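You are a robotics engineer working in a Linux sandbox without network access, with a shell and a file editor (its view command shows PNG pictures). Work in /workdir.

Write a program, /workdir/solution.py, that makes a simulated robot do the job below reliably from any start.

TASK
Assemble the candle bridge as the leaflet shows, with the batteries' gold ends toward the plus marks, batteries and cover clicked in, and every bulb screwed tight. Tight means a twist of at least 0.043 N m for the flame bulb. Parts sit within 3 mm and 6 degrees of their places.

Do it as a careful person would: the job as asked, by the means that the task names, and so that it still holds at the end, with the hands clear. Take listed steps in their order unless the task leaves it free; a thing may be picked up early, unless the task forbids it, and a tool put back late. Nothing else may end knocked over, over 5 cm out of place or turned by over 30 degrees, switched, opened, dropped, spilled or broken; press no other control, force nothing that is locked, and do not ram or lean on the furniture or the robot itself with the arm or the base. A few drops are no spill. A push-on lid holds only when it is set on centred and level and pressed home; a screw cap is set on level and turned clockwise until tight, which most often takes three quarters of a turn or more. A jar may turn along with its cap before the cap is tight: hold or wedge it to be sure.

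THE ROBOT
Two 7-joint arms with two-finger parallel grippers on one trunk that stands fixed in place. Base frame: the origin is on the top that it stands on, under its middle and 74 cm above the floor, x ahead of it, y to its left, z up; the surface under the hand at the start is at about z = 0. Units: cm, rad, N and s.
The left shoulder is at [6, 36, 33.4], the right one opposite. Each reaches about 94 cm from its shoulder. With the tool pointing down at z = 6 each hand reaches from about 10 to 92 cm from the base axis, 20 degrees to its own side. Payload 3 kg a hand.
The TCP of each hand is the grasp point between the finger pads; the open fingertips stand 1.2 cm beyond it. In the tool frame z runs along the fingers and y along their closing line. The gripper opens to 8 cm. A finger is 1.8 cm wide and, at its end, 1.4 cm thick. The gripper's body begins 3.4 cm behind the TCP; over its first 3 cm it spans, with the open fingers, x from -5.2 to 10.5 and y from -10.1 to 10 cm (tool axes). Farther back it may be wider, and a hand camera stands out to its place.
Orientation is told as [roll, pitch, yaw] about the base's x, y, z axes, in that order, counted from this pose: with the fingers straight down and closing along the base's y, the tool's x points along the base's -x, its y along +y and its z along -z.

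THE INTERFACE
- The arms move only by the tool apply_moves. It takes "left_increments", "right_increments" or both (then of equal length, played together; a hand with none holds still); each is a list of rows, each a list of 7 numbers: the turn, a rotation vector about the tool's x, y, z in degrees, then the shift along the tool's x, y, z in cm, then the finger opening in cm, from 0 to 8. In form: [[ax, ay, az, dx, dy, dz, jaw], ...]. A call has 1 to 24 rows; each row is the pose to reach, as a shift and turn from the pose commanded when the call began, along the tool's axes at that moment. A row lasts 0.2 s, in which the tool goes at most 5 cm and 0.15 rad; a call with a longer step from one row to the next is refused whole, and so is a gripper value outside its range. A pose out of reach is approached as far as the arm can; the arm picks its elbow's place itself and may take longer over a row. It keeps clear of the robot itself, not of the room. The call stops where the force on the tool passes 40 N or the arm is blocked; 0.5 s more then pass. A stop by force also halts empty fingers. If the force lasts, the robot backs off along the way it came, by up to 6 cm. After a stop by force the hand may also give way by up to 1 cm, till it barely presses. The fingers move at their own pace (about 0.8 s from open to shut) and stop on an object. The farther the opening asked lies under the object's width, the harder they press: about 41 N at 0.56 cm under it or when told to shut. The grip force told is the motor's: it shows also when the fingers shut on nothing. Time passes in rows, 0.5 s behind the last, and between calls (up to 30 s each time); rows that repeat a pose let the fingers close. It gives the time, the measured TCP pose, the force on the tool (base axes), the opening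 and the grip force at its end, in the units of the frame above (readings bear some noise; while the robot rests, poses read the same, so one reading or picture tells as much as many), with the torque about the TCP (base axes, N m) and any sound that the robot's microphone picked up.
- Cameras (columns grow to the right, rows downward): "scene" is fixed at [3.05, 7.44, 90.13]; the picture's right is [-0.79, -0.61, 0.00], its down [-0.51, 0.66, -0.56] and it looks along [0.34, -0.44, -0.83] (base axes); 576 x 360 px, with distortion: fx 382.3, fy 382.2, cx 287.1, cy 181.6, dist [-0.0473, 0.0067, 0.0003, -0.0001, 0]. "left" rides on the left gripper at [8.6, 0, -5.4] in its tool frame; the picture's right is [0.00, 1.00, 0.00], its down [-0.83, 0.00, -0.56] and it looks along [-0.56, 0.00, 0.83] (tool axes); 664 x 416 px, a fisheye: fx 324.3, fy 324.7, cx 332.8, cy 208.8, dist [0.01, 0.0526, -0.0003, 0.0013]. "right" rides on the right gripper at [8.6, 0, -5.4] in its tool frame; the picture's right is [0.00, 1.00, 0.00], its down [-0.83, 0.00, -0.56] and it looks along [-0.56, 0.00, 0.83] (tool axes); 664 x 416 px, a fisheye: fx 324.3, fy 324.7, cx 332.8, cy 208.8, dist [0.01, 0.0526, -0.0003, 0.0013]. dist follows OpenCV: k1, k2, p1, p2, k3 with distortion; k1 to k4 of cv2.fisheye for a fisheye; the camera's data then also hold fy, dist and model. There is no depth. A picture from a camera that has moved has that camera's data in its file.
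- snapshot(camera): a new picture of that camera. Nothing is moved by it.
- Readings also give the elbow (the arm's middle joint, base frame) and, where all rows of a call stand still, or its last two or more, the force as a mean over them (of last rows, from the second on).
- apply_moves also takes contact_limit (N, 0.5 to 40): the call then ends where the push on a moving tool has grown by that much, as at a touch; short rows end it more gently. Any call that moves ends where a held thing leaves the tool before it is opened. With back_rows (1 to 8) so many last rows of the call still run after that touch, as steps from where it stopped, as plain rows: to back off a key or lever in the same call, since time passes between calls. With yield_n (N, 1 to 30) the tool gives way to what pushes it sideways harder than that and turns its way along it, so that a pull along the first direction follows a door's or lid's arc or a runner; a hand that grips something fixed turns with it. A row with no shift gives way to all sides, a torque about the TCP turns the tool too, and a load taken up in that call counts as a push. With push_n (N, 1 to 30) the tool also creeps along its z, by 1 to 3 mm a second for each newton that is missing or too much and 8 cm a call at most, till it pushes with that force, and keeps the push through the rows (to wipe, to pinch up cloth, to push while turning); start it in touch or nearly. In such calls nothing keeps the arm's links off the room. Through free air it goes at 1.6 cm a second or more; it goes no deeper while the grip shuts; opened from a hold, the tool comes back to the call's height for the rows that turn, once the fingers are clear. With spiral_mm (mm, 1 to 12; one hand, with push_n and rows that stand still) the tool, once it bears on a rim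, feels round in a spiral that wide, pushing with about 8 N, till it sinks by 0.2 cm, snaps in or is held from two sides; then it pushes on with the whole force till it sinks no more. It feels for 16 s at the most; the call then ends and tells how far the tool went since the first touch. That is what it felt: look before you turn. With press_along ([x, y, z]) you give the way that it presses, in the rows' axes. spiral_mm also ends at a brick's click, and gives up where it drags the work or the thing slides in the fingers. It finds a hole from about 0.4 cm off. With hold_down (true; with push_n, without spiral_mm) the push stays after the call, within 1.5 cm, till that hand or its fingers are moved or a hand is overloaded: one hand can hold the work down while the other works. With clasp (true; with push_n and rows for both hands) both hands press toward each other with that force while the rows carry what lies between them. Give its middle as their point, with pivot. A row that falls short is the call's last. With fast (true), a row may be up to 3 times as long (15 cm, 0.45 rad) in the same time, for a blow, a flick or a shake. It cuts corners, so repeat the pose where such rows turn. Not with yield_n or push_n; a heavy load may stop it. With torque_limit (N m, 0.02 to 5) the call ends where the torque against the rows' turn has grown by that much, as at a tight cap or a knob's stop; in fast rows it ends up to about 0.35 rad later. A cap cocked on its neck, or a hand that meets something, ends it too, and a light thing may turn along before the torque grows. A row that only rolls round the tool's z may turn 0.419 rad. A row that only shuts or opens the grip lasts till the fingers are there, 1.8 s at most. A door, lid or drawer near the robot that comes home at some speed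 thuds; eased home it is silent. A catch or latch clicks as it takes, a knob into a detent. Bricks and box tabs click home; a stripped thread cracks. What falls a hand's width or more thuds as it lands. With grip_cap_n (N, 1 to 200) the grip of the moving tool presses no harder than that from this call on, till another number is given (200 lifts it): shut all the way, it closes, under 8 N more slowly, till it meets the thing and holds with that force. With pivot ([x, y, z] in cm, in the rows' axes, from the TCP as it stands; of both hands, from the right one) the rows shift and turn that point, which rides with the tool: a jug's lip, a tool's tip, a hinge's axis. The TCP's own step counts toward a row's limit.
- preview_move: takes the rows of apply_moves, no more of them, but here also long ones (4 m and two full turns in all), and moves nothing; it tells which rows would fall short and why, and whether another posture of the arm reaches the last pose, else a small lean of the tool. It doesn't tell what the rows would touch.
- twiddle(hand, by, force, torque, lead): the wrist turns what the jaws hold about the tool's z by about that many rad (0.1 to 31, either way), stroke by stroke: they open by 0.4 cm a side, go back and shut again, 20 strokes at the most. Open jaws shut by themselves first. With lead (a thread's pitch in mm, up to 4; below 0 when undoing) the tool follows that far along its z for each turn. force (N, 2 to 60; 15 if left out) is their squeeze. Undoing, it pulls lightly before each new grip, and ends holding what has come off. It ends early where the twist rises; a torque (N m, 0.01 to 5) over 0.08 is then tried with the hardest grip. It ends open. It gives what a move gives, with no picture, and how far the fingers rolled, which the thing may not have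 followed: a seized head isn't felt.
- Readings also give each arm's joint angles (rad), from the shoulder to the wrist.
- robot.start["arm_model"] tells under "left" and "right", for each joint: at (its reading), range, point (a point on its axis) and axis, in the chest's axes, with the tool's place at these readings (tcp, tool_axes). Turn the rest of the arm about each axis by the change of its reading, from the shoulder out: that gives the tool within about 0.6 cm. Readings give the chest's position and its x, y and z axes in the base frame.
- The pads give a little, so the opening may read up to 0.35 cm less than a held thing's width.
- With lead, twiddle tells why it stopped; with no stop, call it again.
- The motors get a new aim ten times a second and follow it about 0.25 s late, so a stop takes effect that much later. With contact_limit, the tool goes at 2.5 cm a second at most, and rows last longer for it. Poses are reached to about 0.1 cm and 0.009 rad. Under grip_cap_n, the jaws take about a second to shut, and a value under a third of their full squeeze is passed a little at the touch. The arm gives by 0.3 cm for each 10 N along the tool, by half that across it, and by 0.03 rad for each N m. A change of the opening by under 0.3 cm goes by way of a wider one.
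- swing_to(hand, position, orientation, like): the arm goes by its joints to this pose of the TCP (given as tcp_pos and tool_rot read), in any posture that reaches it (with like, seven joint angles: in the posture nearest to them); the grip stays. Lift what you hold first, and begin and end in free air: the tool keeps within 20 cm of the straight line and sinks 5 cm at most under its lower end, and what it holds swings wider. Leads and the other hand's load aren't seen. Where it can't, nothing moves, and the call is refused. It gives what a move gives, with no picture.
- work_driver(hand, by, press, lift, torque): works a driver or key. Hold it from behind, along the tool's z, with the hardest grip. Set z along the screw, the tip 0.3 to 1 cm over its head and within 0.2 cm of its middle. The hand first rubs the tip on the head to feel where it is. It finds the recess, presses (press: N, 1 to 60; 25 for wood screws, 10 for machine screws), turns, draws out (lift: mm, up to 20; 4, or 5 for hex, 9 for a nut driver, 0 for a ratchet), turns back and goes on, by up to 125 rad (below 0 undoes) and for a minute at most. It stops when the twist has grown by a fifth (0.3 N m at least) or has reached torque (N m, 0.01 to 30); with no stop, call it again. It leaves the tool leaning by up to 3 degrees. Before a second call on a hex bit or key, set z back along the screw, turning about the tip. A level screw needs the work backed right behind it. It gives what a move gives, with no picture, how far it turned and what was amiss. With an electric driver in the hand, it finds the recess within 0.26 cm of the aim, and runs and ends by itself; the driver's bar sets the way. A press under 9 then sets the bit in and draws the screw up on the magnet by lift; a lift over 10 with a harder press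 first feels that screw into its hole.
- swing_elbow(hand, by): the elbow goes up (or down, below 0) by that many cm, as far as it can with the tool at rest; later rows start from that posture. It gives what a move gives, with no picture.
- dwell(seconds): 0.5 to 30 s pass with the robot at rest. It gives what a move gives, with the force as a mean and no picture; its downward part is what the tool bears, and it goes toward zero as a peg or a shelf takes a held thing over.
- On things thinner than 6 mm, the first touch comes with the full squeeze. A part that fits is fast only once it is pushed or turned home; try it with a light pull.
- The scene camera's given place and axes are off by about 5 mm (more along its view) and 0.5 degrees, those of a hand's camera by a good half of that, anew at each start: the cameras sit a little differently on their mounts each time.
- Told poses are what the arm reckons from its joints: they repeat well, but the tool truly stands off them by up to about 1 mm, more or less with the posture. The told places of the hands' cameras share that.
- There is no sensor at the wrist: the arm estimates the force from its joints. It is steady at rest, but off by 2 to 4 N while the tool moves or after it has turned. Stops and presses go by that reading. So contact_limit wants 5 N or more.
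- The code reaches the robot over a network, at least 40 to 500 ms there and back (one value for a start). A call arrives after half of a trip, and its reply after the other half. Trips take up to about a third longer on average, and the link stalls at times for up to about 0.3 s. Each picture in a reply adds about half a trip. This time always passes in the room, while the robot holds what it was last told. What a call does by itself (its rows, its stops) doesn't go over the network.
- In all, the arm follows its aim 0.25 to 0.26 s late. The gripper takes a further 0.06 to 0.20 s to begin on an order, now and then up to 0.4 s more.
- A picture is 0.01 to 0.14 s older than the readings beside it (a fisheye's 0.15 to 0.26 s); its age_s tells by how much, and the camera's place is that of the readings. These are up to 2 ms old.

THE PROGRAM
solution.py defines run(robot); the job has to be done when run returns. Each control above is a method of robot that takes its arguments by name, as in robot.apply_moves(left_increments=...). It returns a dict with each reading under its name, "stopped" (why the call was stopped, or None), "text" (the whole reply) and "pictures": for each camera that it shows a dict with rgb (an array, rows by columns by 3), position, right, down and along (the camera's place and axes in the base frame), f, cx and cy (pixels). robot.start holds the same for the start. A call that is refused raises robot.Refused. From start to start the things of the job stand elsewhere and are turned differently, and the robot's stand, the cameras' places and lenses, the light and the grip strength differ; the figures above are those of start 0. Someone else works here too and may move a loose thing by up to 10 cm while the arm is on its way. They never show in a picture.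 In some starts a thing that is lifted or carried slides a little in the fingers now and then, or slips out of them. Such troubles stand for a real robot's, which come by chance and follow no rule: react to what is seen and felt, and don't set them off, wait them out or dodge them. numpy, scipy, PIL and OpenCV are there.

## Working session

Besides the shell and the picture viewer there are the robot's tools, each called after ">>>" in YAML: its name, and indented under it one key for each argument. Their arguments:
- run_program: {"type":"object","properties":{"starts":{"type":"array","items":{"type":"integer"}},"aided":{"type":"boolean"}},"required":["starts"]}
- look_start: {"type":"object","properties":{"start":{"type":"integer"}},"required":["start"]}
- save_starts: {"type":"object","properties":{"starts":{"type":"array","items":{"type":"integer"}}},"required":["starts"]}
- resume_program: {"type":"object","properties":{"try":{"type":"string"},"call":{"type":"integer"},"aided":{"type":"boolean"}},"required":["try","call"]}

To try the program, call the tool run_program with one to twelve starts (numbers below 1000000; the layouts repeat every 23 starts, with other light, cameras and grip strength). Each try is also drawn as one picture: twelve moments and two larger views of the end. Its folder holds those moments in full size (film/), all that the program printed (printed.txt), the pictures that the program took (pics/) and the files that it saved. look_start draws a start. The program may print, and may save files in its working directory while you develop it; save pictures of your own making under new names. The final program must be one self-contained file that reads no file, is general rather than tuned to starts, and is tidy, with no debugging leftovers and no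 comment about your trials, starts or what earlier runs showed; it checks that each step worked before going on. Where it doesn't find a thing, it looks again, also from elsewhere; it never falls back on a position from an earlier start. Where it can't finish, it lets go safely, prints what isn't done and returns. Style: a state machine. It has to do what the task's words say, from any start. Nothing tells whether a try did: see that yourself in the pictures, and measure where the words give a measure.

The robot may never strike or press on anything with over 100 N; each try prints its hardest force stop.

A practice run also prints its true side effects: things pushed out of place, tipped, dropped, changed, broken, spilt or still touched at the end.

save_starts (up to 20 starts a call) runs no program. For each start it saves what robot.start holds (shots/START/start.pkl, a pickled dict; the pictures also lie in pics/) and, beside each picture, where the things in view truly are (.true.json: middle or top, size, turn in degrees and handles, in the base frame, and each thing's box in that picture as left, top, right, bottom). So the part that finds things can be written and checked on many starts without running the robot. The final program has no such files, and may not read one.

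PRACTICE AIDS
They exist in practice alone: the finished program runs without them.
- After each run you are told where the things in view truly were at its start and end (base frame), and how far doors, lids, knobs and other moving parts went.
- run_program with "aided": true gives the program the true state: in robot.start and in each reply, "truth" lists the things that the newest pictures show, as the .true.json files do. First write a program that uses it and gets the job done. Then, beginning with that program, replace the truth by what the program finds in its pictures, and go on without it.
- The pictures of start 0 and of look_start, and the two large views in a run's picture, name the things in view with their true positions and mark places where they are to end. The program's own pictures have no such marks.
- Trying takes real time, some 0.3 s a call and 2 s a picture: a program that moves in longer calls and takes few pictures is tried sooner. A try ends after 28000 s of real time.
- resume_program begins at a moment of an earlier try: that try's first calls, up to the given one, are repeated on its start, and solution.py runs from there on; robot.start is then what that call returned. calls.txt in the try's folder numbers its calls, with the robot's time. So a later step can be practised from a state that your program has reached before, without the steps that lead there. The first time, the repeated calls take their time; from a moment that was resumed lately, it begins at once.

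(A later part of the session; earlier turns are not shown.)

```bash
cd /workdir; cat src/c_shapes.py src/c2_hand.py | cut -c1-220
```

```text
# ---------------------------------------------------------------- shapes

class Solid:
    """A convex body of one colour, with points along its edges and over its faces."""

    def __init__(self, corners, colour=None, spacing=0.5):
        corners = np.asarray(corners, float)
        hull = ConvexHull(corners)
        self.colour = colour
        self.corners = corners[hull.vertices]
        self.middle, self.half = (corners.min(0) + corners.max(0)) / 2, np.ptp(corners, axis=0) / 2
        self.radius = norm(corners - self.middle).max()
        self.planes = np.unique(hull.equations.round(5) + 0.0, axis=0)
        normals = hull.equations[:, :3]
        edges = []
        for face, neighbours in enumerate(hull.neighbors):
            for other in neighbours[(neighbours > face) & (normals[neighbours] @ normals[face] < 0.9999)]:
                a, b = corners[np.intersect1d(hull.simplices[face], hull.simplices[other])]
                count = max(1, round(norm(b - a) / spacing))
                edges += [[a + (b - a) * (i + 0.5) / count, unit(b - a), normals[face], normals[other]]
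                          for i in range(count)]
        self.edges = np.array(edges)
        triangles = corners[hull.simplices]
        areas = norm(cross(triangles[:, 1] - triangles[:, 0], triangles[:, 2] - triangles[:, 0])) / 2
        count = int(areas.sum() / spacing ** 2) + 1
        faces = np.searchsorted(np.cumsum(areas), (np.arange(count) + 0.5) * areas.sum() / count)
        shares = np.random.default_rng(0).dirichlet([1, 1, 1], count)
        self.skin = np.stack([np.einsum("nk,nkj->nj", shares, triangles[faces]), normals[faces]], 1)

    def distance(self, points):
        """How far the points lie outside, at the least; below zero inside."""
        return (self.planes[:, :3] @ points.T + self.planes[:, 3:]).max(0)

    def hides(self, points, eye, margin):
        """Whether the body, grown by the margin, stands between each point and the eye."""
        rate = self.planes[:, :3] @ (eye - points).T + 1e-12
        crossing = (margin - self.planes[:, 3:] - self.planes[:, :3] @ points.T) / rate
        return np.where(rate < 0, crossing, 0).max(0) < np.where(rate > 0, crossing, 1).min(0)


def box(xs, ys, zs, colour=None, spacing=0.5):
    return Solid(list(itertools.product(xs, ys, zs)), colour, spacing)


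def lathe(profile, colour=None, at=(0.0, 0.0), spacing=0.35, sides=24):
    """A round body along z, from pairs of height and radius."""
    angles = np.arange(sides) * 2 * np.pi / sides
    return Solid([[at[0] + r * np.cos(a), at[1] + r * np.sin(a), z] for z, r in profile for a in angles], colour, spacing)


def rod(radius, low, high, colour=None, **options):
    return lathe([(low, radius), (high, radius)], colour, **options)


def evenly(rows, count):
    """So many rows, with their points (the first entry of each) as far apart as can be."""
    chosen, gaps = [], np.full(len(rows), np.inf)
    for _ in range(count):
        chosen.append(gaps.argmax())
        gaps = np.minimum(gaps, norm(rows[:, 0] - rows[chosen[-1], 0]))
    return rows[chosen]


class Kind:
    """The shape of a sort of thing, in its own frame; z is the axis of the round ones."""

    def __init__(self, name, solids, is_round=False):
        self.name, self.solids, self.is_round = name, solids, is_round
        self.corners = np.concatenate([solid.corners for solid in solids])
        self.radius = norm(self.corners).max()
        self.edges = np.concatenate([solid.edges for solid in solids])
        self.edge_colours = np.concatenate([[solid.colour or ""] * len(solid.edges) for solid in solids])
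        self.skin = np.concatenate([solid.skin for solid in solids])
        self.hull = evenly(np.vstack([self.edges[:, 0], self.skin[:, 0]])[:, None], 150)[:, 0]
        self.probes = {}
        for colour in dict.fromkeys(solid.colour for solid in solids if solid.colour):
            skin = evenly(np.concatenate([solid.skin for solid in solids if solid.colour == colour]), 20)
            edges = evenly(self.edges[self.edge_colours == colour], 20)
            self.probes[colour] = skin[:, 0] - 0.2 * skin[:, 1], edges[:, 0] + 0.9 * unit(edges[:, 2] + edges[:, 3])


def in_line(rays, middle, radius):
    """Whether unit rays from the origin pass through a ball."""
    return (rays @ middle) ** 2 > middle @ middle - radius ** 2


class Thing:
    """One thing of a kind, at a pose."""

    def __init__(self, kind, pose):
        self.kind, self.pose = kind, pose
        self.set_aside = 0

    @property
    def axis(self):
        return self.pose.R[:, 2]

    @property
    def foot(self):
        return self.pose.apply(self.kind.corners)[:, 2].min()

    def distance(self, points, within=4.0):
        """Distance of the points from the thing, told only up to `within`."""
        local = self.pose.R.T @ (points - self.pose.p).T
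        result = np.full(len(points), within, float)
        for solid in self.kind.solids:
            near = np.flatnonzero((np.abs(local - solid.middle[:, None]) < solid.half[:, None] + within).all(0))
            result[near] = np.minimum(result[near], solid.distance(local[:, near].T))
        return result

    def hides(self, points, eye, margin=0.0):
        points, eye = self.pose.local(points), self.pose.local(eye)
        rays, hidden = unit(points - eye), np.zeros(len(points), bool)
        for solid in self.kind.solids:
            near = in_line(rays, solid.middle - eye, solid.radius + margin)
            if near.any():
                hidden[near] |= solid.hides(points[near], eye, margin)
        return hidden


# The bridge's frame: x toward the plus marks, y from the battery box toward the posts, z up from the table.
POSTS = [vec(x, 3.5, 14.8 - 2.2 * abs(x) / 6) for x in (-12, 12, -6, 6, 0)]
POST_LENGTH = 7.0
BOX_Y = -3.6

BRIDGE = Kind("bridge", [
    box((-5.75, 5.75), (BOX_Y - 1.62, BOX_Y + 1.62), (1.2, 2.12), "black"),
    box((-16, 16), (-6.5, 6.5), (0, 1.2), "white", 0.8),
    *[box((x - 0.15, x + 0.15), (BOX_Y - 1.28, BOX_Y + 1.28), (2.12, 3.0), "black") for x in (-5.63, 0, 5.63)],
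    *[box((x - 3, x + 3), (1, 6), (1.2, top - POST_LENGTH), "white", 0.8) for x, _, top in POSTS],
    *[rod(0.73, top - POST_LENGTH, top - 1.2, at=(x, y), spacing=0.7, sides=16) for x, y, top in POSTS],
    *[rod(0.73, top - 1.2, top, "gold", at=(x, y), spacing=0.5, sides=16) for x, y, top in POSTS],
    *[rod(0.46, top - 0.02, top + 0.02, at=(x, y), sides=12) for x, y, top in POSTS]])
BATTERY = Kind("battery", [rod(1.29, 0.96, 2.39, "gold"), rod(1.29, -2.39, 0.96, "green")], True)
COVER = Kind("cover", [box((-6.2, 6.2), (-2, 2), (-1.55, 1.55), "blue"),
                       box((-6.0, 6.0), (-0.42, 0.42), (1.5, 1.58), "gold")])
RING = Kind("drip ring", [rod(1.95, -0.53, 0.53, "gold", sides=32), rod(0.8, -0.55, 0.55)], True)
SLEEVE = Kind("sleeve", [rod(1.1, -2.9, 2.9, "red"), rod(0.8, -2.92, 2.92)], True)
BULB = Kind("bulb", [lathe([(-1.5, 0.55), (-1.1, 0.84), (-0.6, 1.0), (-0.1, 1.02), (0.5, 0.96), (1.3, 0.68), (2.0, 0.38),
                            (2.65, 0.06)], "amber", spacing=0.3, sides=20),
                     rod(0.38, -2.6, -1.5, sides=12)], True)

# One finger, with the face of its pad at y = 0.
FINGER = [box((-0.9, 0.9), (0, 1.45), (-0.55, 1.2)),
          Solid([[x, y, z] for x in (-1.0, 1.0) for y, z in ((0.9, -0.5), (1.55, -0.5), (1.5, -2.1), (2.07, -2.0))]),
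          Solid([[x, y, z] for x in (-1.05, 1.05) for y, z in ((0.8, -2.0), (2.07, -2.0), (0.8, -3.4), (2.72, -3.4))])]
# The straight edges of its dark pad that the hand's camera sees: start, end and the way out of the pad.
PAD_EDGES = np.array([[(0.884, 0.2, 0.918), (0.884, 0.7, 0.918), (0, 0, 1)],
                      [(0.884, 0.95, 0.8), (0.884, 0.95, -0.4), (0, 1, 0)],
                      [(0.7, 0.812, -0.625), (-0.6, 0.812, -0.625), (0, 1, 0)],
                      [(-0.796, 0.15, -0.625), (-0.796, 0.6, -0.625), (-1, 0, 0)]])
# The gripper's body: the slab with its thicker middle and shoulder, a block at its back, and the camera on its bar.
PALM = [box((-1.87, 1.87), (-10.1, 10.1), (-10.3, -3.4), spacing=0.8),
        Solid([[a * x, b * y, z] for a in (1, -1) for b in (1, -1)
               for x, y, z in ((1.87, 5.5, -4), (2.7, 3, -4), (1.87, 6.2, -10.3), (3.15, 3, -10.3))], spacing=0.9),
        box((-2.6, 2.6), (3, 8), (-10.3, -7.9), spacing=0.8),
        box((-5.2, -2.7), (-1.7, 1.7), (-8, -4.4), spacing=0.9),
        box((7.3, 10.6), (-1.5, 1.5), (-8, -4.4), spacing=0.9), box((2.7, 7.3), (-0.6, 0.6), (-10.3, -6.5), spacing=1.2)]


def outside(solids):
    """Points all over the solids."""
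    return np.concatenate([points for solid in solids for points in (solid.corners, solid.edges[:, 0], solid.skin[:, 0])])


PALM_POINTS = evenly(outside(PALM)[:, None], 700)[:, 0]
FINGER_POINTS = np.vstack([FINGER[0].corners, evenly(outside(FINGER)[:, None], 70)[:, 0]])


def finger_points(opening):
    points = FINGER_POINTS + vec(0, opening / 2, 0)
    return np.vstack([points, points * vec(1, -1, 1)])
```

```bash
cd /workdir; cat src/d_view.py src/e_find.py src/f_table.py
```

```text
# ---------------------------------------------------------------- pictures

# Hue (degrees) and saturation of each colour once the table's tint is taken out: none, full, full, none.
COLOURS = {
    "red": ((-16, -8, 9, 15), (0.35, 0.48, 1.0, 1.1)),
    "gold": ((37, 40.5, 60, 75), (0.2, 0.33, 1.0, 1.1)),
    "amber": ((33.5, 36, 40.5, 43), (0.25, 0.36, 0.6, 0.72)),
    "dark wood": ((0, 5, 23, 27), (0.12, 0.2, 1.0, 1.1)),
    "green": ((115, 130, 156, 168), (0.25, 0.34, 1.0, 1.1)),
    "blue": ((222, 229, 245, 260), (0.12, 0.2, 1.0, 1.1)),
    "mat": ((95, 120, 165, 185), (0.08, 0.14, 1.0, 1.1)),
    "blue mat": ((200, 212, 240, 255), (0.12, 0.18, 1.0, 1.1)),
    "grey": ((-50, -45, 325, 330), (-0.2, -0.1, 0.14, 0.22)),
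}


def ramp(values, corners):
    return np.interp(values, corners, (0, 1, 1, 0)).astype(np.float32)


def table_tint(rgb):
    """The colour of the bright, nearly grey surface that fills most of a picture."""
    pixels = rgb[:int(0.67 * len(rgb)):4, ::4].reshape(-1, 3) + 1.0
    logs = np.log(pixels)
    tints = logs - logs.mean(1, keepdims=True)
    bright = (pixels.mean(1) >= np.median(pixels.mean(1))) & (pixels.max(1) < 250)
    tint = np.zeros(3)
    for width in (0.3, 0.08):
        alike = bright & (norm(tints - tint) < width)
        if alike.any():
            tint = np.median(tints[alike], 0)
    return tint


class Camera:
    """A hand's fisheye camera: its lens, its tint, and how it sits on the tool."""

    def __init__(self, picture, tool):
        u, _, vt = np.linalg.svd(np.array([picture["right"], picture["down"], picture["along"]]).T)
        self.told = self.mount = tool.inverse().times(Pose(vec(*picture["position"]), u @ vt))
        self.focal, self.centre = vec(picture["f"], picture["fy"]), vec(picture["cx"], picture["cy"])
        angles = np.linspace(0, 1.6, 800)
        self.lens = angles, angles * np.polyval([*picture["dist"][::-1], 1], angles ** 2)
        self.tints = []


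class View:
    """A picture from a hand's camera; `held` is the part in its fingers, in the tool's frame."""

    def __init__(self, rgb, camera, tool, opening, held=None):
        self.rgb, self.camera, self.tool, self.opening, self.held = rgb, camera, tool, opening, held
        self.smooth = cv2.GaussianBlur(rgb.astype(np.float32), (0, 0), 0.8)

    @property
    def pose(self):
        return self.tool.times(self.camera.mount)

    def project(self, points):
        q = self.pose.local(points)
        off_axis = norm(q[..., :2]) + 1e-9
        bent = np.interp(np.arctan2(off_axis, q[..., 2]), *self.camera.lens)
        return q[..., :2] * (bent / off_axis)[..., None] * self.camera.focal + self.camera.centre

    def on_level(self, pixels, z):
        """Where the rays of the pixels meet a level plane."""
        m = (pixels - self.camera.centre) / self.camera.focal
        angle = np.interp(norm(m), *self.camera.lens[::-1])[..., None]
        rays = np.concatenate([unit(m) * np.sin(angle), np.cos(angle)], -1) @ self.pose.R.T
        return self.pose.p + rays * (z - self.pose.p[2]) / np.minimum(rays[..., 2:], -0.05)

    @functools.lru_cache(maxsize=72)
    def colour(self, name):
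        """How much each pixel is of the named colour, from 0 to 1."""
        if name == "open":
            return self.past_fingers()
        if name == "hsv":
            hsv = cv2.cvtColor(self.smooth * np.exp(-np.median(self.camera.tints, 0)).astype(np.float32), cv2.COLOR_RGB2HSV)
            hsv[..., 0] = (hsv[..., 0] + 40) % 360 - 40
            hsv[..., 2] /= np.percentile(hsv[::4, ::4, 2], 85)
            return hsv
        hue, saturation, value = np.moveaxis(self.colour("hsv"), -1, 0)
        if name == "glare":
            return ramp(self.smooth[..., :2].min(-1), (232, 246, 300, 301))
        if name == "black":
            return ramp(value, (-2, -1, 0.33, 0.48)) * ramp(saturation, (-2, -1, 0.14, 0.24))
        if name == "white":
            return ramp(value, (0.35, 0.5, 9, 10)) * self.colour("grey")
        if name == "things":
            return 1 - np.maximum.reduce([self.colour(bare) for bare in ("grey", "mat", "blue mat")])
        hues, saturations = COLOURS[name]
        share = ramp(hue, hues) * ramp(saturation, saturations)
        return np.maximum(share, 0.8 * self.colour("glare")) if name == "gold" else share

    def past_fingers(self):
        """1 where the picture shows the room, 0 where it shows the gripper or what that holds."""
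        height, width = self.rgb.shape[:2]
        mask = np.ones((height, width), np.uint8)
        bodies = [(solid.corners + vec(0, self.opening / 2, 0)) * vec(1, side, 1) for solid in FINGER for side in (1, -1)]
        for corners in bodies + ([self.held.pose.apply(self.held.kind.corners)] if self.held else []):
            cv2.fillConvexPoly(mask, cv2.convexHull(self.project(self.tool.apply(corners)).round().astype(np.int32)), 0)
        palm = self.project(self.tool.apply([[2.0, y, -3.4] for y in np.linspace(-10, 10, 21)]))
        cv2.fillPoly(mask, [np.vstack([palm, [[width + 99, height + 99], [-99, height + 99]]]).astype(np.int32)], 0)
        return cv2.erode(mask, np.ones((7, 7), np.uint8), borderValue=0).astype(np.float32)

    @staticmethod
    def sample(image, pixels):
        count = pixels.size // 2
        grid = np.zeros((count // 256 + 1, 256, 2), np.float32)
        grid.reshape(-1, 2)[:count] = pixels.reshape(-1, 2)
        values = cv2.remap(image, grid, None, cv2.INTER_LINEAR)
        return values.reshape(-1, *image.shape[2:])[:count].reshape(*pixels.shape[:-1], *image.shape[2:])

    def colour_at(self, name, points):
        return self.sample(self.colour(name), self.project(points))

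    def colours_at(self, names, pixels):
        """Each row of pixels is looked up in its own colour."""
        shares = np.zeros(pixels.shape[:-1])
        for name in set(names.tolist()) - {""}:
            shares[names == name] = self.sample(self.colour(name), pixels[names == name])
        return shares

    def shows(self, points, others=(), margin=0.1):
        visible = self.colour_at("open", points) > 0.5
        eye = self.pose.p
        rays = unit(points - eye)
        for other in others:
            near = visible & in_line(rays, other.pose.p - eye, other.kind.radius + margin)
            if near.any():
                visible[near] = ~other.hides(points[near], eye, margin)
        return visible


# ---------------------------------------------------------------- fitting shapes to pictures

class Trace:
    """The contrast that a picture has across edges expected at `points`, up to `span` pixels either way."""

    def __init__(self, view, points, tangents, outward, colours, span):
        self.view, self.points = view, points
        pixels = view.project(points)
        slopes = (view.project(points[:, None] + 0.01 * np.eye(3)) - pixels[:, None]) / 0.01
        along = unit(np.einsum("nk,nkj->nj", tangents, slopes))
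        normals = along[:, ::-1] * vec(1, -1)
        normals *= np.where(dot(np.einsum("nkj,nj->nk", slopes, normals), outward) < 0, -1, 1)[:, None]
        self.gains = np.einsum("nkj,nj->nk", slopes, normals)
        self.pixels, self.normals, self.span = pixels, normals, span
        offsets = np.arange(-span - 2, span + 2.1, 0.5)
        lines = pixels[:, None] + offsets[:, None] * normals[:, None]
        profile = sum(view.sample(view.smooth, lines + aside * along[:, None]) for aside in (-1, 0, 1)) / 3
        change = profile[:, 6:-2] - profile[:, 2:-6]
        brightness = change.mean(-1, keepdims=True)
        slope = norm(0.6 * brightness + 1.5 * (change - brightness))
        contrast = slope / (profile[:, 4:-4].mean(-1) + 60)
        share = view.colours_at(colours, lines)
        self.coloured = colours != ""
        self.drop = share[:, :-8] - share[:, 8:]
        self.strength = contrast / (contrast + 0.12) * (1 + 0.7 * self.drop)
        self.offsets = offsets[4:-4]
        before, middle, after = slope[:, :-2], slope[:, 1:-1], slope[:, 2:]
        self.peaks = np.where((middle > before) & (middle >= after), self.strength[:, 1:-1], 0)
        self.places = self.offsets[1:-1] + np.clip(0.25 * (before - after) / np.minimum(before - 2 * middle + after, -1e-6), -0.5, 0.5)

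    def match(self, expected, window):
        """The place and strength of the best edge near each expected offset."""
        merit = self.peaks * np.exp(-0.5 * ((self.places - expected[:, None]) / window) ** 2)
        best = np.arange(len(merit)), merit.argmax(1)
        return self.places[best], np.where(merit[best] > 0.01, self.peaks[best], 0)

    def support(self, expected):
        """The mean strength at the expected offsets, for each row of them."""
        columns = np.clip(2 * (expected + self.span) + 0.5, 0, len(self.offsets) - 1).astype(int)
        return self.strength.take(columns + len(self.offsets) * np.arange(len(self.points))).mean(-1)


def trace(view, thing, others=(), span=4):
    """The edges that the view should show of the thing; None if there are too few."""
    if not view.colour_at("open", thing.pose.apply(thing.kind.edges[::7, 0])).any():
        return None
    eye = view.pose.p
    points, tangents, first, second = np.moveaxis(thing.kind.edges @ thing.pose.R.T, 1, 0)
    points = points + thing.pose.p
    toward = unit(eye - points)
    facing = dot(first, toward) > 0, dot(second, toward) > 0
    outline = facing[0] != facing[1]
    chosen = (outline | (facing[0] & (dot(first, second) < 0.5))) & (norm(cross(tangents, toward)) > 0.3)
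    chosen[chosen] = view.shows(points[chosen], others)
    chosen[chosen] = ~thing.hides(points[chosen], eye, -0.03)
    if chosen.sum() < 8:
        return None
    colours = np.where(outline, thing.kind.edge_colours, "")
    return Trace(view, points[chosen], tangents[chosen], (first + second)[chosen], colours[chosen], span)


def motion_gains(found, about):
    """Pixels by which each edge moves for a shift (3 columns) and a turn about a point (3 more)."""
    return np.hstack([found.gains, cross(found.points - about, found.gains)])


def search(traces, gains, rounds=4, count=300):
    """The step, in units of its spread, that lays the edges on the most contrast."""
    random = np.random.default_rng(0)
    best = np.zeros(gains[0].shape[1])
    weights = unit(np.array([len(found.points) for found in traces], float)) ** 2
    for width in 0.45 ** np.arange(rounds):
        steps = best + width * np.vstack([np.zeros_like(best), random.normal(size=(count, len(best)))])
        merit = sum(weight * found.support(steps @ gain.T) for weight, found, gain in zip(weights, traces, gains))
        best = steps[np.argmax(merit - 0.003 * dot(steps, steps))]
    return best


def solve(traces, gains, step, prior=0.0, windows=(2.5, 1.8, 1.3, 1.0)):
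    """The least-squares step onto the nearest edges; `prior` is the step that is expected beforehand."""
    gain = np.vstack(gains)
    trust = np.concatenate([np.full(len(g), 4 / (1 + len(g) / 40)) for g in gains])
    for window in windows:
        places, strengths = np.hstack([found.match(g @ step, window) for found, g in zip(traces, gains)])
        weights = trust * strengths ** 2 / (1 + ((places - gain @ step) / (0.5 * window)) ** 2)
        step = np.linalg.solve(gain.T * weights @ gain + np.eye(len(step)), gain.T * weights @ places + prior)
    return step


def fit(thing, views, spread, others=(), span=8, rough=True):
    """Moves the thing onto its edges in the views; `spread` is how far it may be off in shift and turn."""
    spread = vec(*spread)
    moved = np.zeros(6)
    for reach in ((span, 4) if rough else (4, 3)):
        traces = [found for found in (trace(view, thing, others, reach) for view in views) if found]
        if not traces:
            return False
        gains = [motion_gains(found, thing.pose.p) * spread for found in traces]
        step = solve(traces, gains, search(traces, gains) if rough else np.zeros(6), -moved)
        thing.pose = thing.pose.nudged(step * spread)
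        moved, rough = moved + step, False
    return True


def pad_trace(view, span):
    """The edges of the two dark pads."""
    edges = []
    for mirror, (start, end, outward) in itertools.product((vec(1, 1, 1), vec(1, -1, 1)), PAD_EDGES):
        edges += [np.array([point + vec(0, view.opening / 2, 0), unit(end - start), outward]) * mirror
                  for point in np.linspace(start, end, 8)]
    points, tangents, outward = np.moveaxis(np.array(edges) @ view.tool.R.T, 1, 0)
    return Trace(view, points + view.tool.p, tangents, outward, np.array(["black"] * len(edges)), span)


def mount_gains(found):
    """Pixels by which each edge moves for a shift and a turn of the camera on its tool."""
    return -(motion_gains(found, found.view.pose.p).reshape(-1, 3) @ found.view.tool.R).reshape(-1, 6)


def calibrate(views, bridge):
    """Sets each camera's mount so that the pads and the bridge appear where they do."""
    mount_spread, arm_spread = np.repeat([0.25, 0.005], 3), np.repeat([0.04, 0.001], 3)
    bridge_spread = vec(0.5, 0.5, 0.1, 0, 0, 0.02)
    cameras = list({view.camera: None for view in views})
    for camera in cameras:
        traces = [pad_trace(view, 24) for view in views if view.camera is camera][:4]
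        step = search(traces, [0.2 * mount_gains(found)[:, :3] for found in traces], rounds=5, count=2000)
        camera.mount = camera.mount.shifted(0.2 * step)
    fit(bridge, views, bridge_spread, span=12)
    moved = np.zeros((1 + len(cameras) + len(views), 6))
    for windows in ((4, 3, 2), (2, 1.4, 1), (1.4, 1)):
        traces, gains = [], []
        for number, view in enumerate(views, 1 + len(cameras)):
            for found, on_bridge in ((pad_trace(view, 5), False), (trace(view, bridge, span=5), True)):
                if found:
                    gain = np.zeros((len(found.points), *moved.shape))
                    gain[:, 0] = on_bridge * bridge_spread * motion_gains(found, bridge.pose.p)
                    gain[:, 1 + cameras.index(view.camera)] = mount_spread * mount_gains(found)
                    gain[:, number] = on_bridge * arm_spread * mount_gains(found)
                    traces.append(found)
                    gains.append(gain.reshape(len(gain), -1))
        steps = solve(traces, gains, np.zeros(moved.size), -moved.ravel(), windows).reshape(-1, 6)
        moved[:1 + len(cameras)] += steps[:1 + len(cameras)]
        bridge.pose = bridge.pose.nudged(steps[0] * bridge_spread)
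        for camera, step in zip(cameras, steps[1:]):
            camera.mount = camera.mount.nudged(step * mount_spread)


# ---------------------------------------------------------------- finding things

LYING = turn(vec(0, 1, 0), np.pi / 2)


def stances(kind):
    """The ways in which the kind rests on a level surface, before any turn about the vertical."""
    return [np.eye(3), LYING] if kind in (BATTERY, SLEEVE, BULB) else [np.eye(3)]


def likeness(kind, places, axes, views, others):
    """How well the views show the kind's colours at each of the poses, and not round about them."""
    inside, around = np.zeros((2, len(kind.probes), 2, len(places)))
    for view in views:
        near = view.shows(places, others, -0.3)
        nearness = 30 / norm(places[near] - view.pose.p)
        for row, (colour, probes) in enumerate(kind.probes.items()):
            pixels = view.project(np.concatenate(probes) @ np.swapaxes(axes[near], 1, 2) + places[near, None])
            seen = view.sample(view.colour("open"), pixels)
            shares = np.stack([seen * view.sample(view.colour(colour), pixels), seen]) * nearness[:, None]
            for sums, half in zip((inside, around), np.split(shares, 2, -1)):
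                sums[row][:, near] += half.mean(-1)
    return np.mean((inside[:, 0] / (inside[:, 1] + 0.2)) * (1 - around[:, 0] / (around[:, 1] + 1e-6)), 0)


def guesses(kind, views, where, random, count=3000):
    """Resting poses that put the kind's first colour on pixels of that colour."""
    colour, (probes, _) = next(iter(kind.probes.items()))
    places, axes = [], []
    for view in views:
        share = view.colour(colour) * view.colour("open")
        weights = np.cumsum(share * (1.01 - cv2.blur(share, (25, 25))) ** 2 + 1e-7, dtype=float)
        rows, columns = np.unravel_index(np.searchsorted(weights, random.uniform(0, weights[-1], count)), share.shape)
        R = turn(UP, random.uniform(-np.pi, np.pi, count)) @ random.choice(stances(kind), count)
        lift = 0 if kind is BRIDGE else random.choice([0, 0, 0, 0, 0.8, 1.2, 1.2, 3.4], count)
        offsets = rotate(R, random.choice(probes, count))
        heights = lift - (R[:, 2] @ kind.corners.T).min(1) * (kind is not BRIDGE) + offsets[:, 2]
        places.append(view.on_level(np.stack([columns, rows], 1), heights[:, None]) - offsets)
        axes.append(R)
    places, axes = np.concatenate(places), np.concatenate(axes)
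    chosen = random.permutation(np.flatnonzero(where(places)))[:count]
    return places[chosen], axes[chosen]


def candidates(kind, views, others, where, most=30):
    """The poses at which the colours agree best, found by letting guesses wander."""
    random = np.random.default_rng(0)
    places, axes = guesses(kind, views, where, random)
    spread = vec(1, 1, 0, 0, 0, 0.12) if kind is BRIDGE else vec(0.7, 0.7, 0.3, 0.05, 0.05, 0.9 / kind.radius)
    for width in (1, 0.7, 0.5, 0.3, 0):
        feet = places[:, 2] + (axes[:, 2] @ kind.corners.T).min(1)
        merit = likeness(kind, places, axes, views, others) - 0.04 * np.abs(feet) + 0.2 * np.minimum(feet, 0)
        best = []
        while len(best) < most and len(merit) and merit.max() > 0.1:
            best.append(merit.argmax())
            alike = axes[:, :, 2] @ axes[best[-1], :, 2]
            merit[(norm(places[:, :2] - places[best[-1], :2]) < 1.8) & ((np.abs(alike) if kind is SLEEVE else alike) > 0.5)] = 0
        if not best or not width:
            return [Thing(kind, Pose(places[i], axes[i])) for i in best]
        steps = width * spread * random.normal(size=(len(best), 50, 6)) * (np.arange(50) > 0)[:, None]
        places = (places[best, None] + steps[..., :3]).reshape(-1, 3)
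        axes = from_rotvec(steps[..., 3:].reshape(-1, 3)) @ np.repeat(axes[best], 50, 0)


def evidence(thing, views, others):
    """How well edges and colours show the thing at its pose, from 0 to about 1; None if nothing would."""
    traces = [found for found in (trace(view, thing, others, 1) for view in views) if found]
    if not traces:
        return None
    strength = np.concatenate([found.strength.max(1) for found in traces]).mean()
    drop = np.concatenate([found.drop[found.coloured].max(1) for found in traces])
    apart = [other for other in others if other.distance(thing.pose.p[None])[0] > 0.3]
    colours = likeness(thing.kind, thing.pose.p[None], thing.pose.R[None], views, apart)[0]
    return np.sqrt(colours) * strength * drop.sum() / (len(drop) + 10)


def agreement(thing, views, others):
    """The share of the thing's edges that the views show right where they are expected."""
    traces = [found for found in (trace(view, thing, others, 3) for view in views) if found]
    places, strengths = np.hstack([np.zeros((2, 0)), *(found.match(np.zeros(len(found.points)), 1.5) for found in traces)])
    return np.sum((np.abs(places) < 1) & (strengths > 0.15)) / (len(places) + 8)


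def at_rest(thing, slack):
    """The nearest pose in which the thing rests squarely, if it is within so many rad of one."""
    for stance in stances(thing.kind):
        up = stance[2] if stance[2, 2] or not thing.kind.is_round else unit(thing.pose.R[2] * vec(1, 1, 0))
        up = thing.pose.R @ up
        if thing.kind in (BATTERY, RING, SLEEVE) and up[2] < 0:
            up = -up
        if up[2] > np.cos(slack):
            return Pose(thing.pose.p, from_rotvec(cross(up, UP) / np.sinc(np.arccos(min(up[2], 1)) / np.pi)) @ thing.pose.R)


def refine(thing, views, others, span=8):
    """Fits a loose part freely, then lets it rest squarely, and on the table, where it nearly does."""
    turning = 1.0 / thing.kind.radius
    if not fit(thing, views, (0.4, 0.4, 0.3, 0.08, 0.08, 0.4 * turning), others, span):
        return False
    square = at_rest(thing, 0.15)
    if square:
        thing.pose = square
        on_table = thing.foot < 0.4
        thing.pose = square.raised(-thing.foot * on_table)
        fit(thing, views, (0.3, 0.3, 0.2 * (not on_table), 0, 0, 0.2 * turning), others, rough=False)
    return True


def motion(kind, old, new):
    """The rigid motion from one pose of a part to another, without any spin of a round part about its axis."""
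    R = new.R @ old.R.T
    if kind.is_round:
        a, b = old.R[:, 2], new.R[:, 2]
        R = from_rotvec(unit(cross(a, b)) * np.arccos(np.clip(a @ b, -1, 1)))
    return Pose(new.p - R @ old.p, R)


def overlap(a, b):
    """How deep two things reach into each other."""
    return -min(one.distance(other.pose.apply(other.kind.skin[:, 0])).min() for one, other in ((a, b), (b, a)))


def find(kind, count, views, others, where, least):
    """Up to so many more things of the kind, besides the others; their evidence is at least `least`."""
    found, rivals = [], []
    for thing in candidates(kind, views, others, where, 8 + 3 * count):
        if refine(thing, views, others, 5) and where(thing.pose.p[None])[0]:
            thing.evidence = evidence(thing, views, others) or 0
            rivals.append(thing)
    for thing in sorted(rivals, key=lambda thing: -thing.evidence):
        known = [*others, *found]
        if (len(found) < count and thing.evidence >= least and all(overlap(thing, other) < 0.5 for other in known)
                and (evidence(thing, views, known) or 0) >= least):
            found.append(thing)
    return found


# ---------------------------------------------------------------- the table

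CELL = 0.4
FLOOR = np.stack(np.meshgrid(np.arange(-12, 80, CELL), np.arange(-110, 110, CELL), [0.0], indexing="ij"), -1)[:, :, 0]
MAT = Kind("mat", [box((-17, 17), (-36, 36), (-0.02, 0), "mat", 2.0)])
LEAFLET = Kind("leaflet", [box((0, 0.1), (-21, 21), (0, 29.7), "white", 1.0)])


def find_mat(views):
    """The green mat, which lies square to the robot."""
    points = FLOOR[::2, ::2]
    green = sum(view.colour_at("mat", points) * view.colour_at("open", points) for view in views)
    seen = sum(view.colour_at("open", points) for view in views)
    filled = ndimage.uniform_filter(green / (seen + 0.1), np.rint(np.ptp(MAT.corners[:, :2], axis=0) / (2 * CELL)).astype(int))
    mat = Thing(MAT, Pose(points[np.unravel_index(filled.argmax(), filled.shape)], np.eye(3)))
    fit(mat, views, (1.5, 1.5, 0, 0, 0, 0.01), span=30)
    return mat


def find_leaflet(views, mat):
    """The leaflet, which leans back from the far edge of the mat."""
    tries = [Thing(LEAFLET, mat.pose.times(Pose(vec(16.7, y, 0.9), turn(vec(0, 1, 0), 0.545)))) for y in np.arange(-6, 6.1, 1.2)]
    for leaflet in tries:
        fit(leaflet, views, (0.4, 0.5, 0.01, 0, 0.003, 0.02), span=12)
    return max(tries, key=lambda leaflet: evidence(leaflet, views, ()) or 0)


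class Clutter:
    """Where the table bears low things that have no model here, such as racks and trays."""

    HEIGHTS = {"things": 1.3, "dark wood": 2.1}

    def __init__(self):
        self.covered = {colour: np.zeros(FLOOR.shape[:2], bool) for colour in self.HEIGHTS}
        self.gaps = {}

    def update(self, views, others):
        """A cell is bare if any view shows it so; it takes two views to call it covered."""
        points = FLOOR.reshape(-1, 3)
        counts, shares = np.zeros(len(points)), np.ones((len(self.HEIGHTS), len(points)))
        for view in views:
            cells = np.flatnonzero(norm(points - view.pose.p) < 1.6 * view.pose.p[2])
            cells = cells[view.shows(points[cells], others, 0.25)]
            counts[cells] += 1
            for row, (colour, height) in zip(shares, self.HEIGHTS.items()):
                samples = [view.colour_at(colour, points[cells] + z * UP) for z in (0.1, 0.6 * height)]
                row[cells] = np.minimum(row[cells], np.minimum(*samples))
        for row, colour in zip(shares, self.HEIGHTS):
            covered = (row > 0.4) & ((counts > 1) | self.covered[colour].ravel())
            self.covered[colour] = ndimage.binary_opening(covered.reshape(FLOOR.shape[:2]), np.ones((2, 2)))
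            self.gaps[colour] = CELL * (ndimage.distance_transform_edt(~self.covered[colour])
                                        - ndimage.distance_transform_edt(self.covered[colour]))

    def distance(self, points, above):
        """How far the points lie from the clutter that is higher than `above`; its middle may bear pegs."""
        cells = np.clip(np.rint((points[..., :2] - FLOOR[0, 0, :2]) / CELL).astype(int), 0, np.array(FLOOR.shape[:2]) - 1)
        gaps = {colour: gaps[cells[..., 0], cells[..., 1]] for colour, gaps in self.gaps.items()}
        layers = [(gaps[colour], height) for colour, height in self.HEIGHTS.items() if height > above + 0.6]
        if above < 0.4:
            layers.append((gaps["things"] + 1.4, 3.0))
        return np.min([points[..., 2] + 9, *(np.maximum(gap, points[..., 2] - height) for gap, height in layers)], 0)
```

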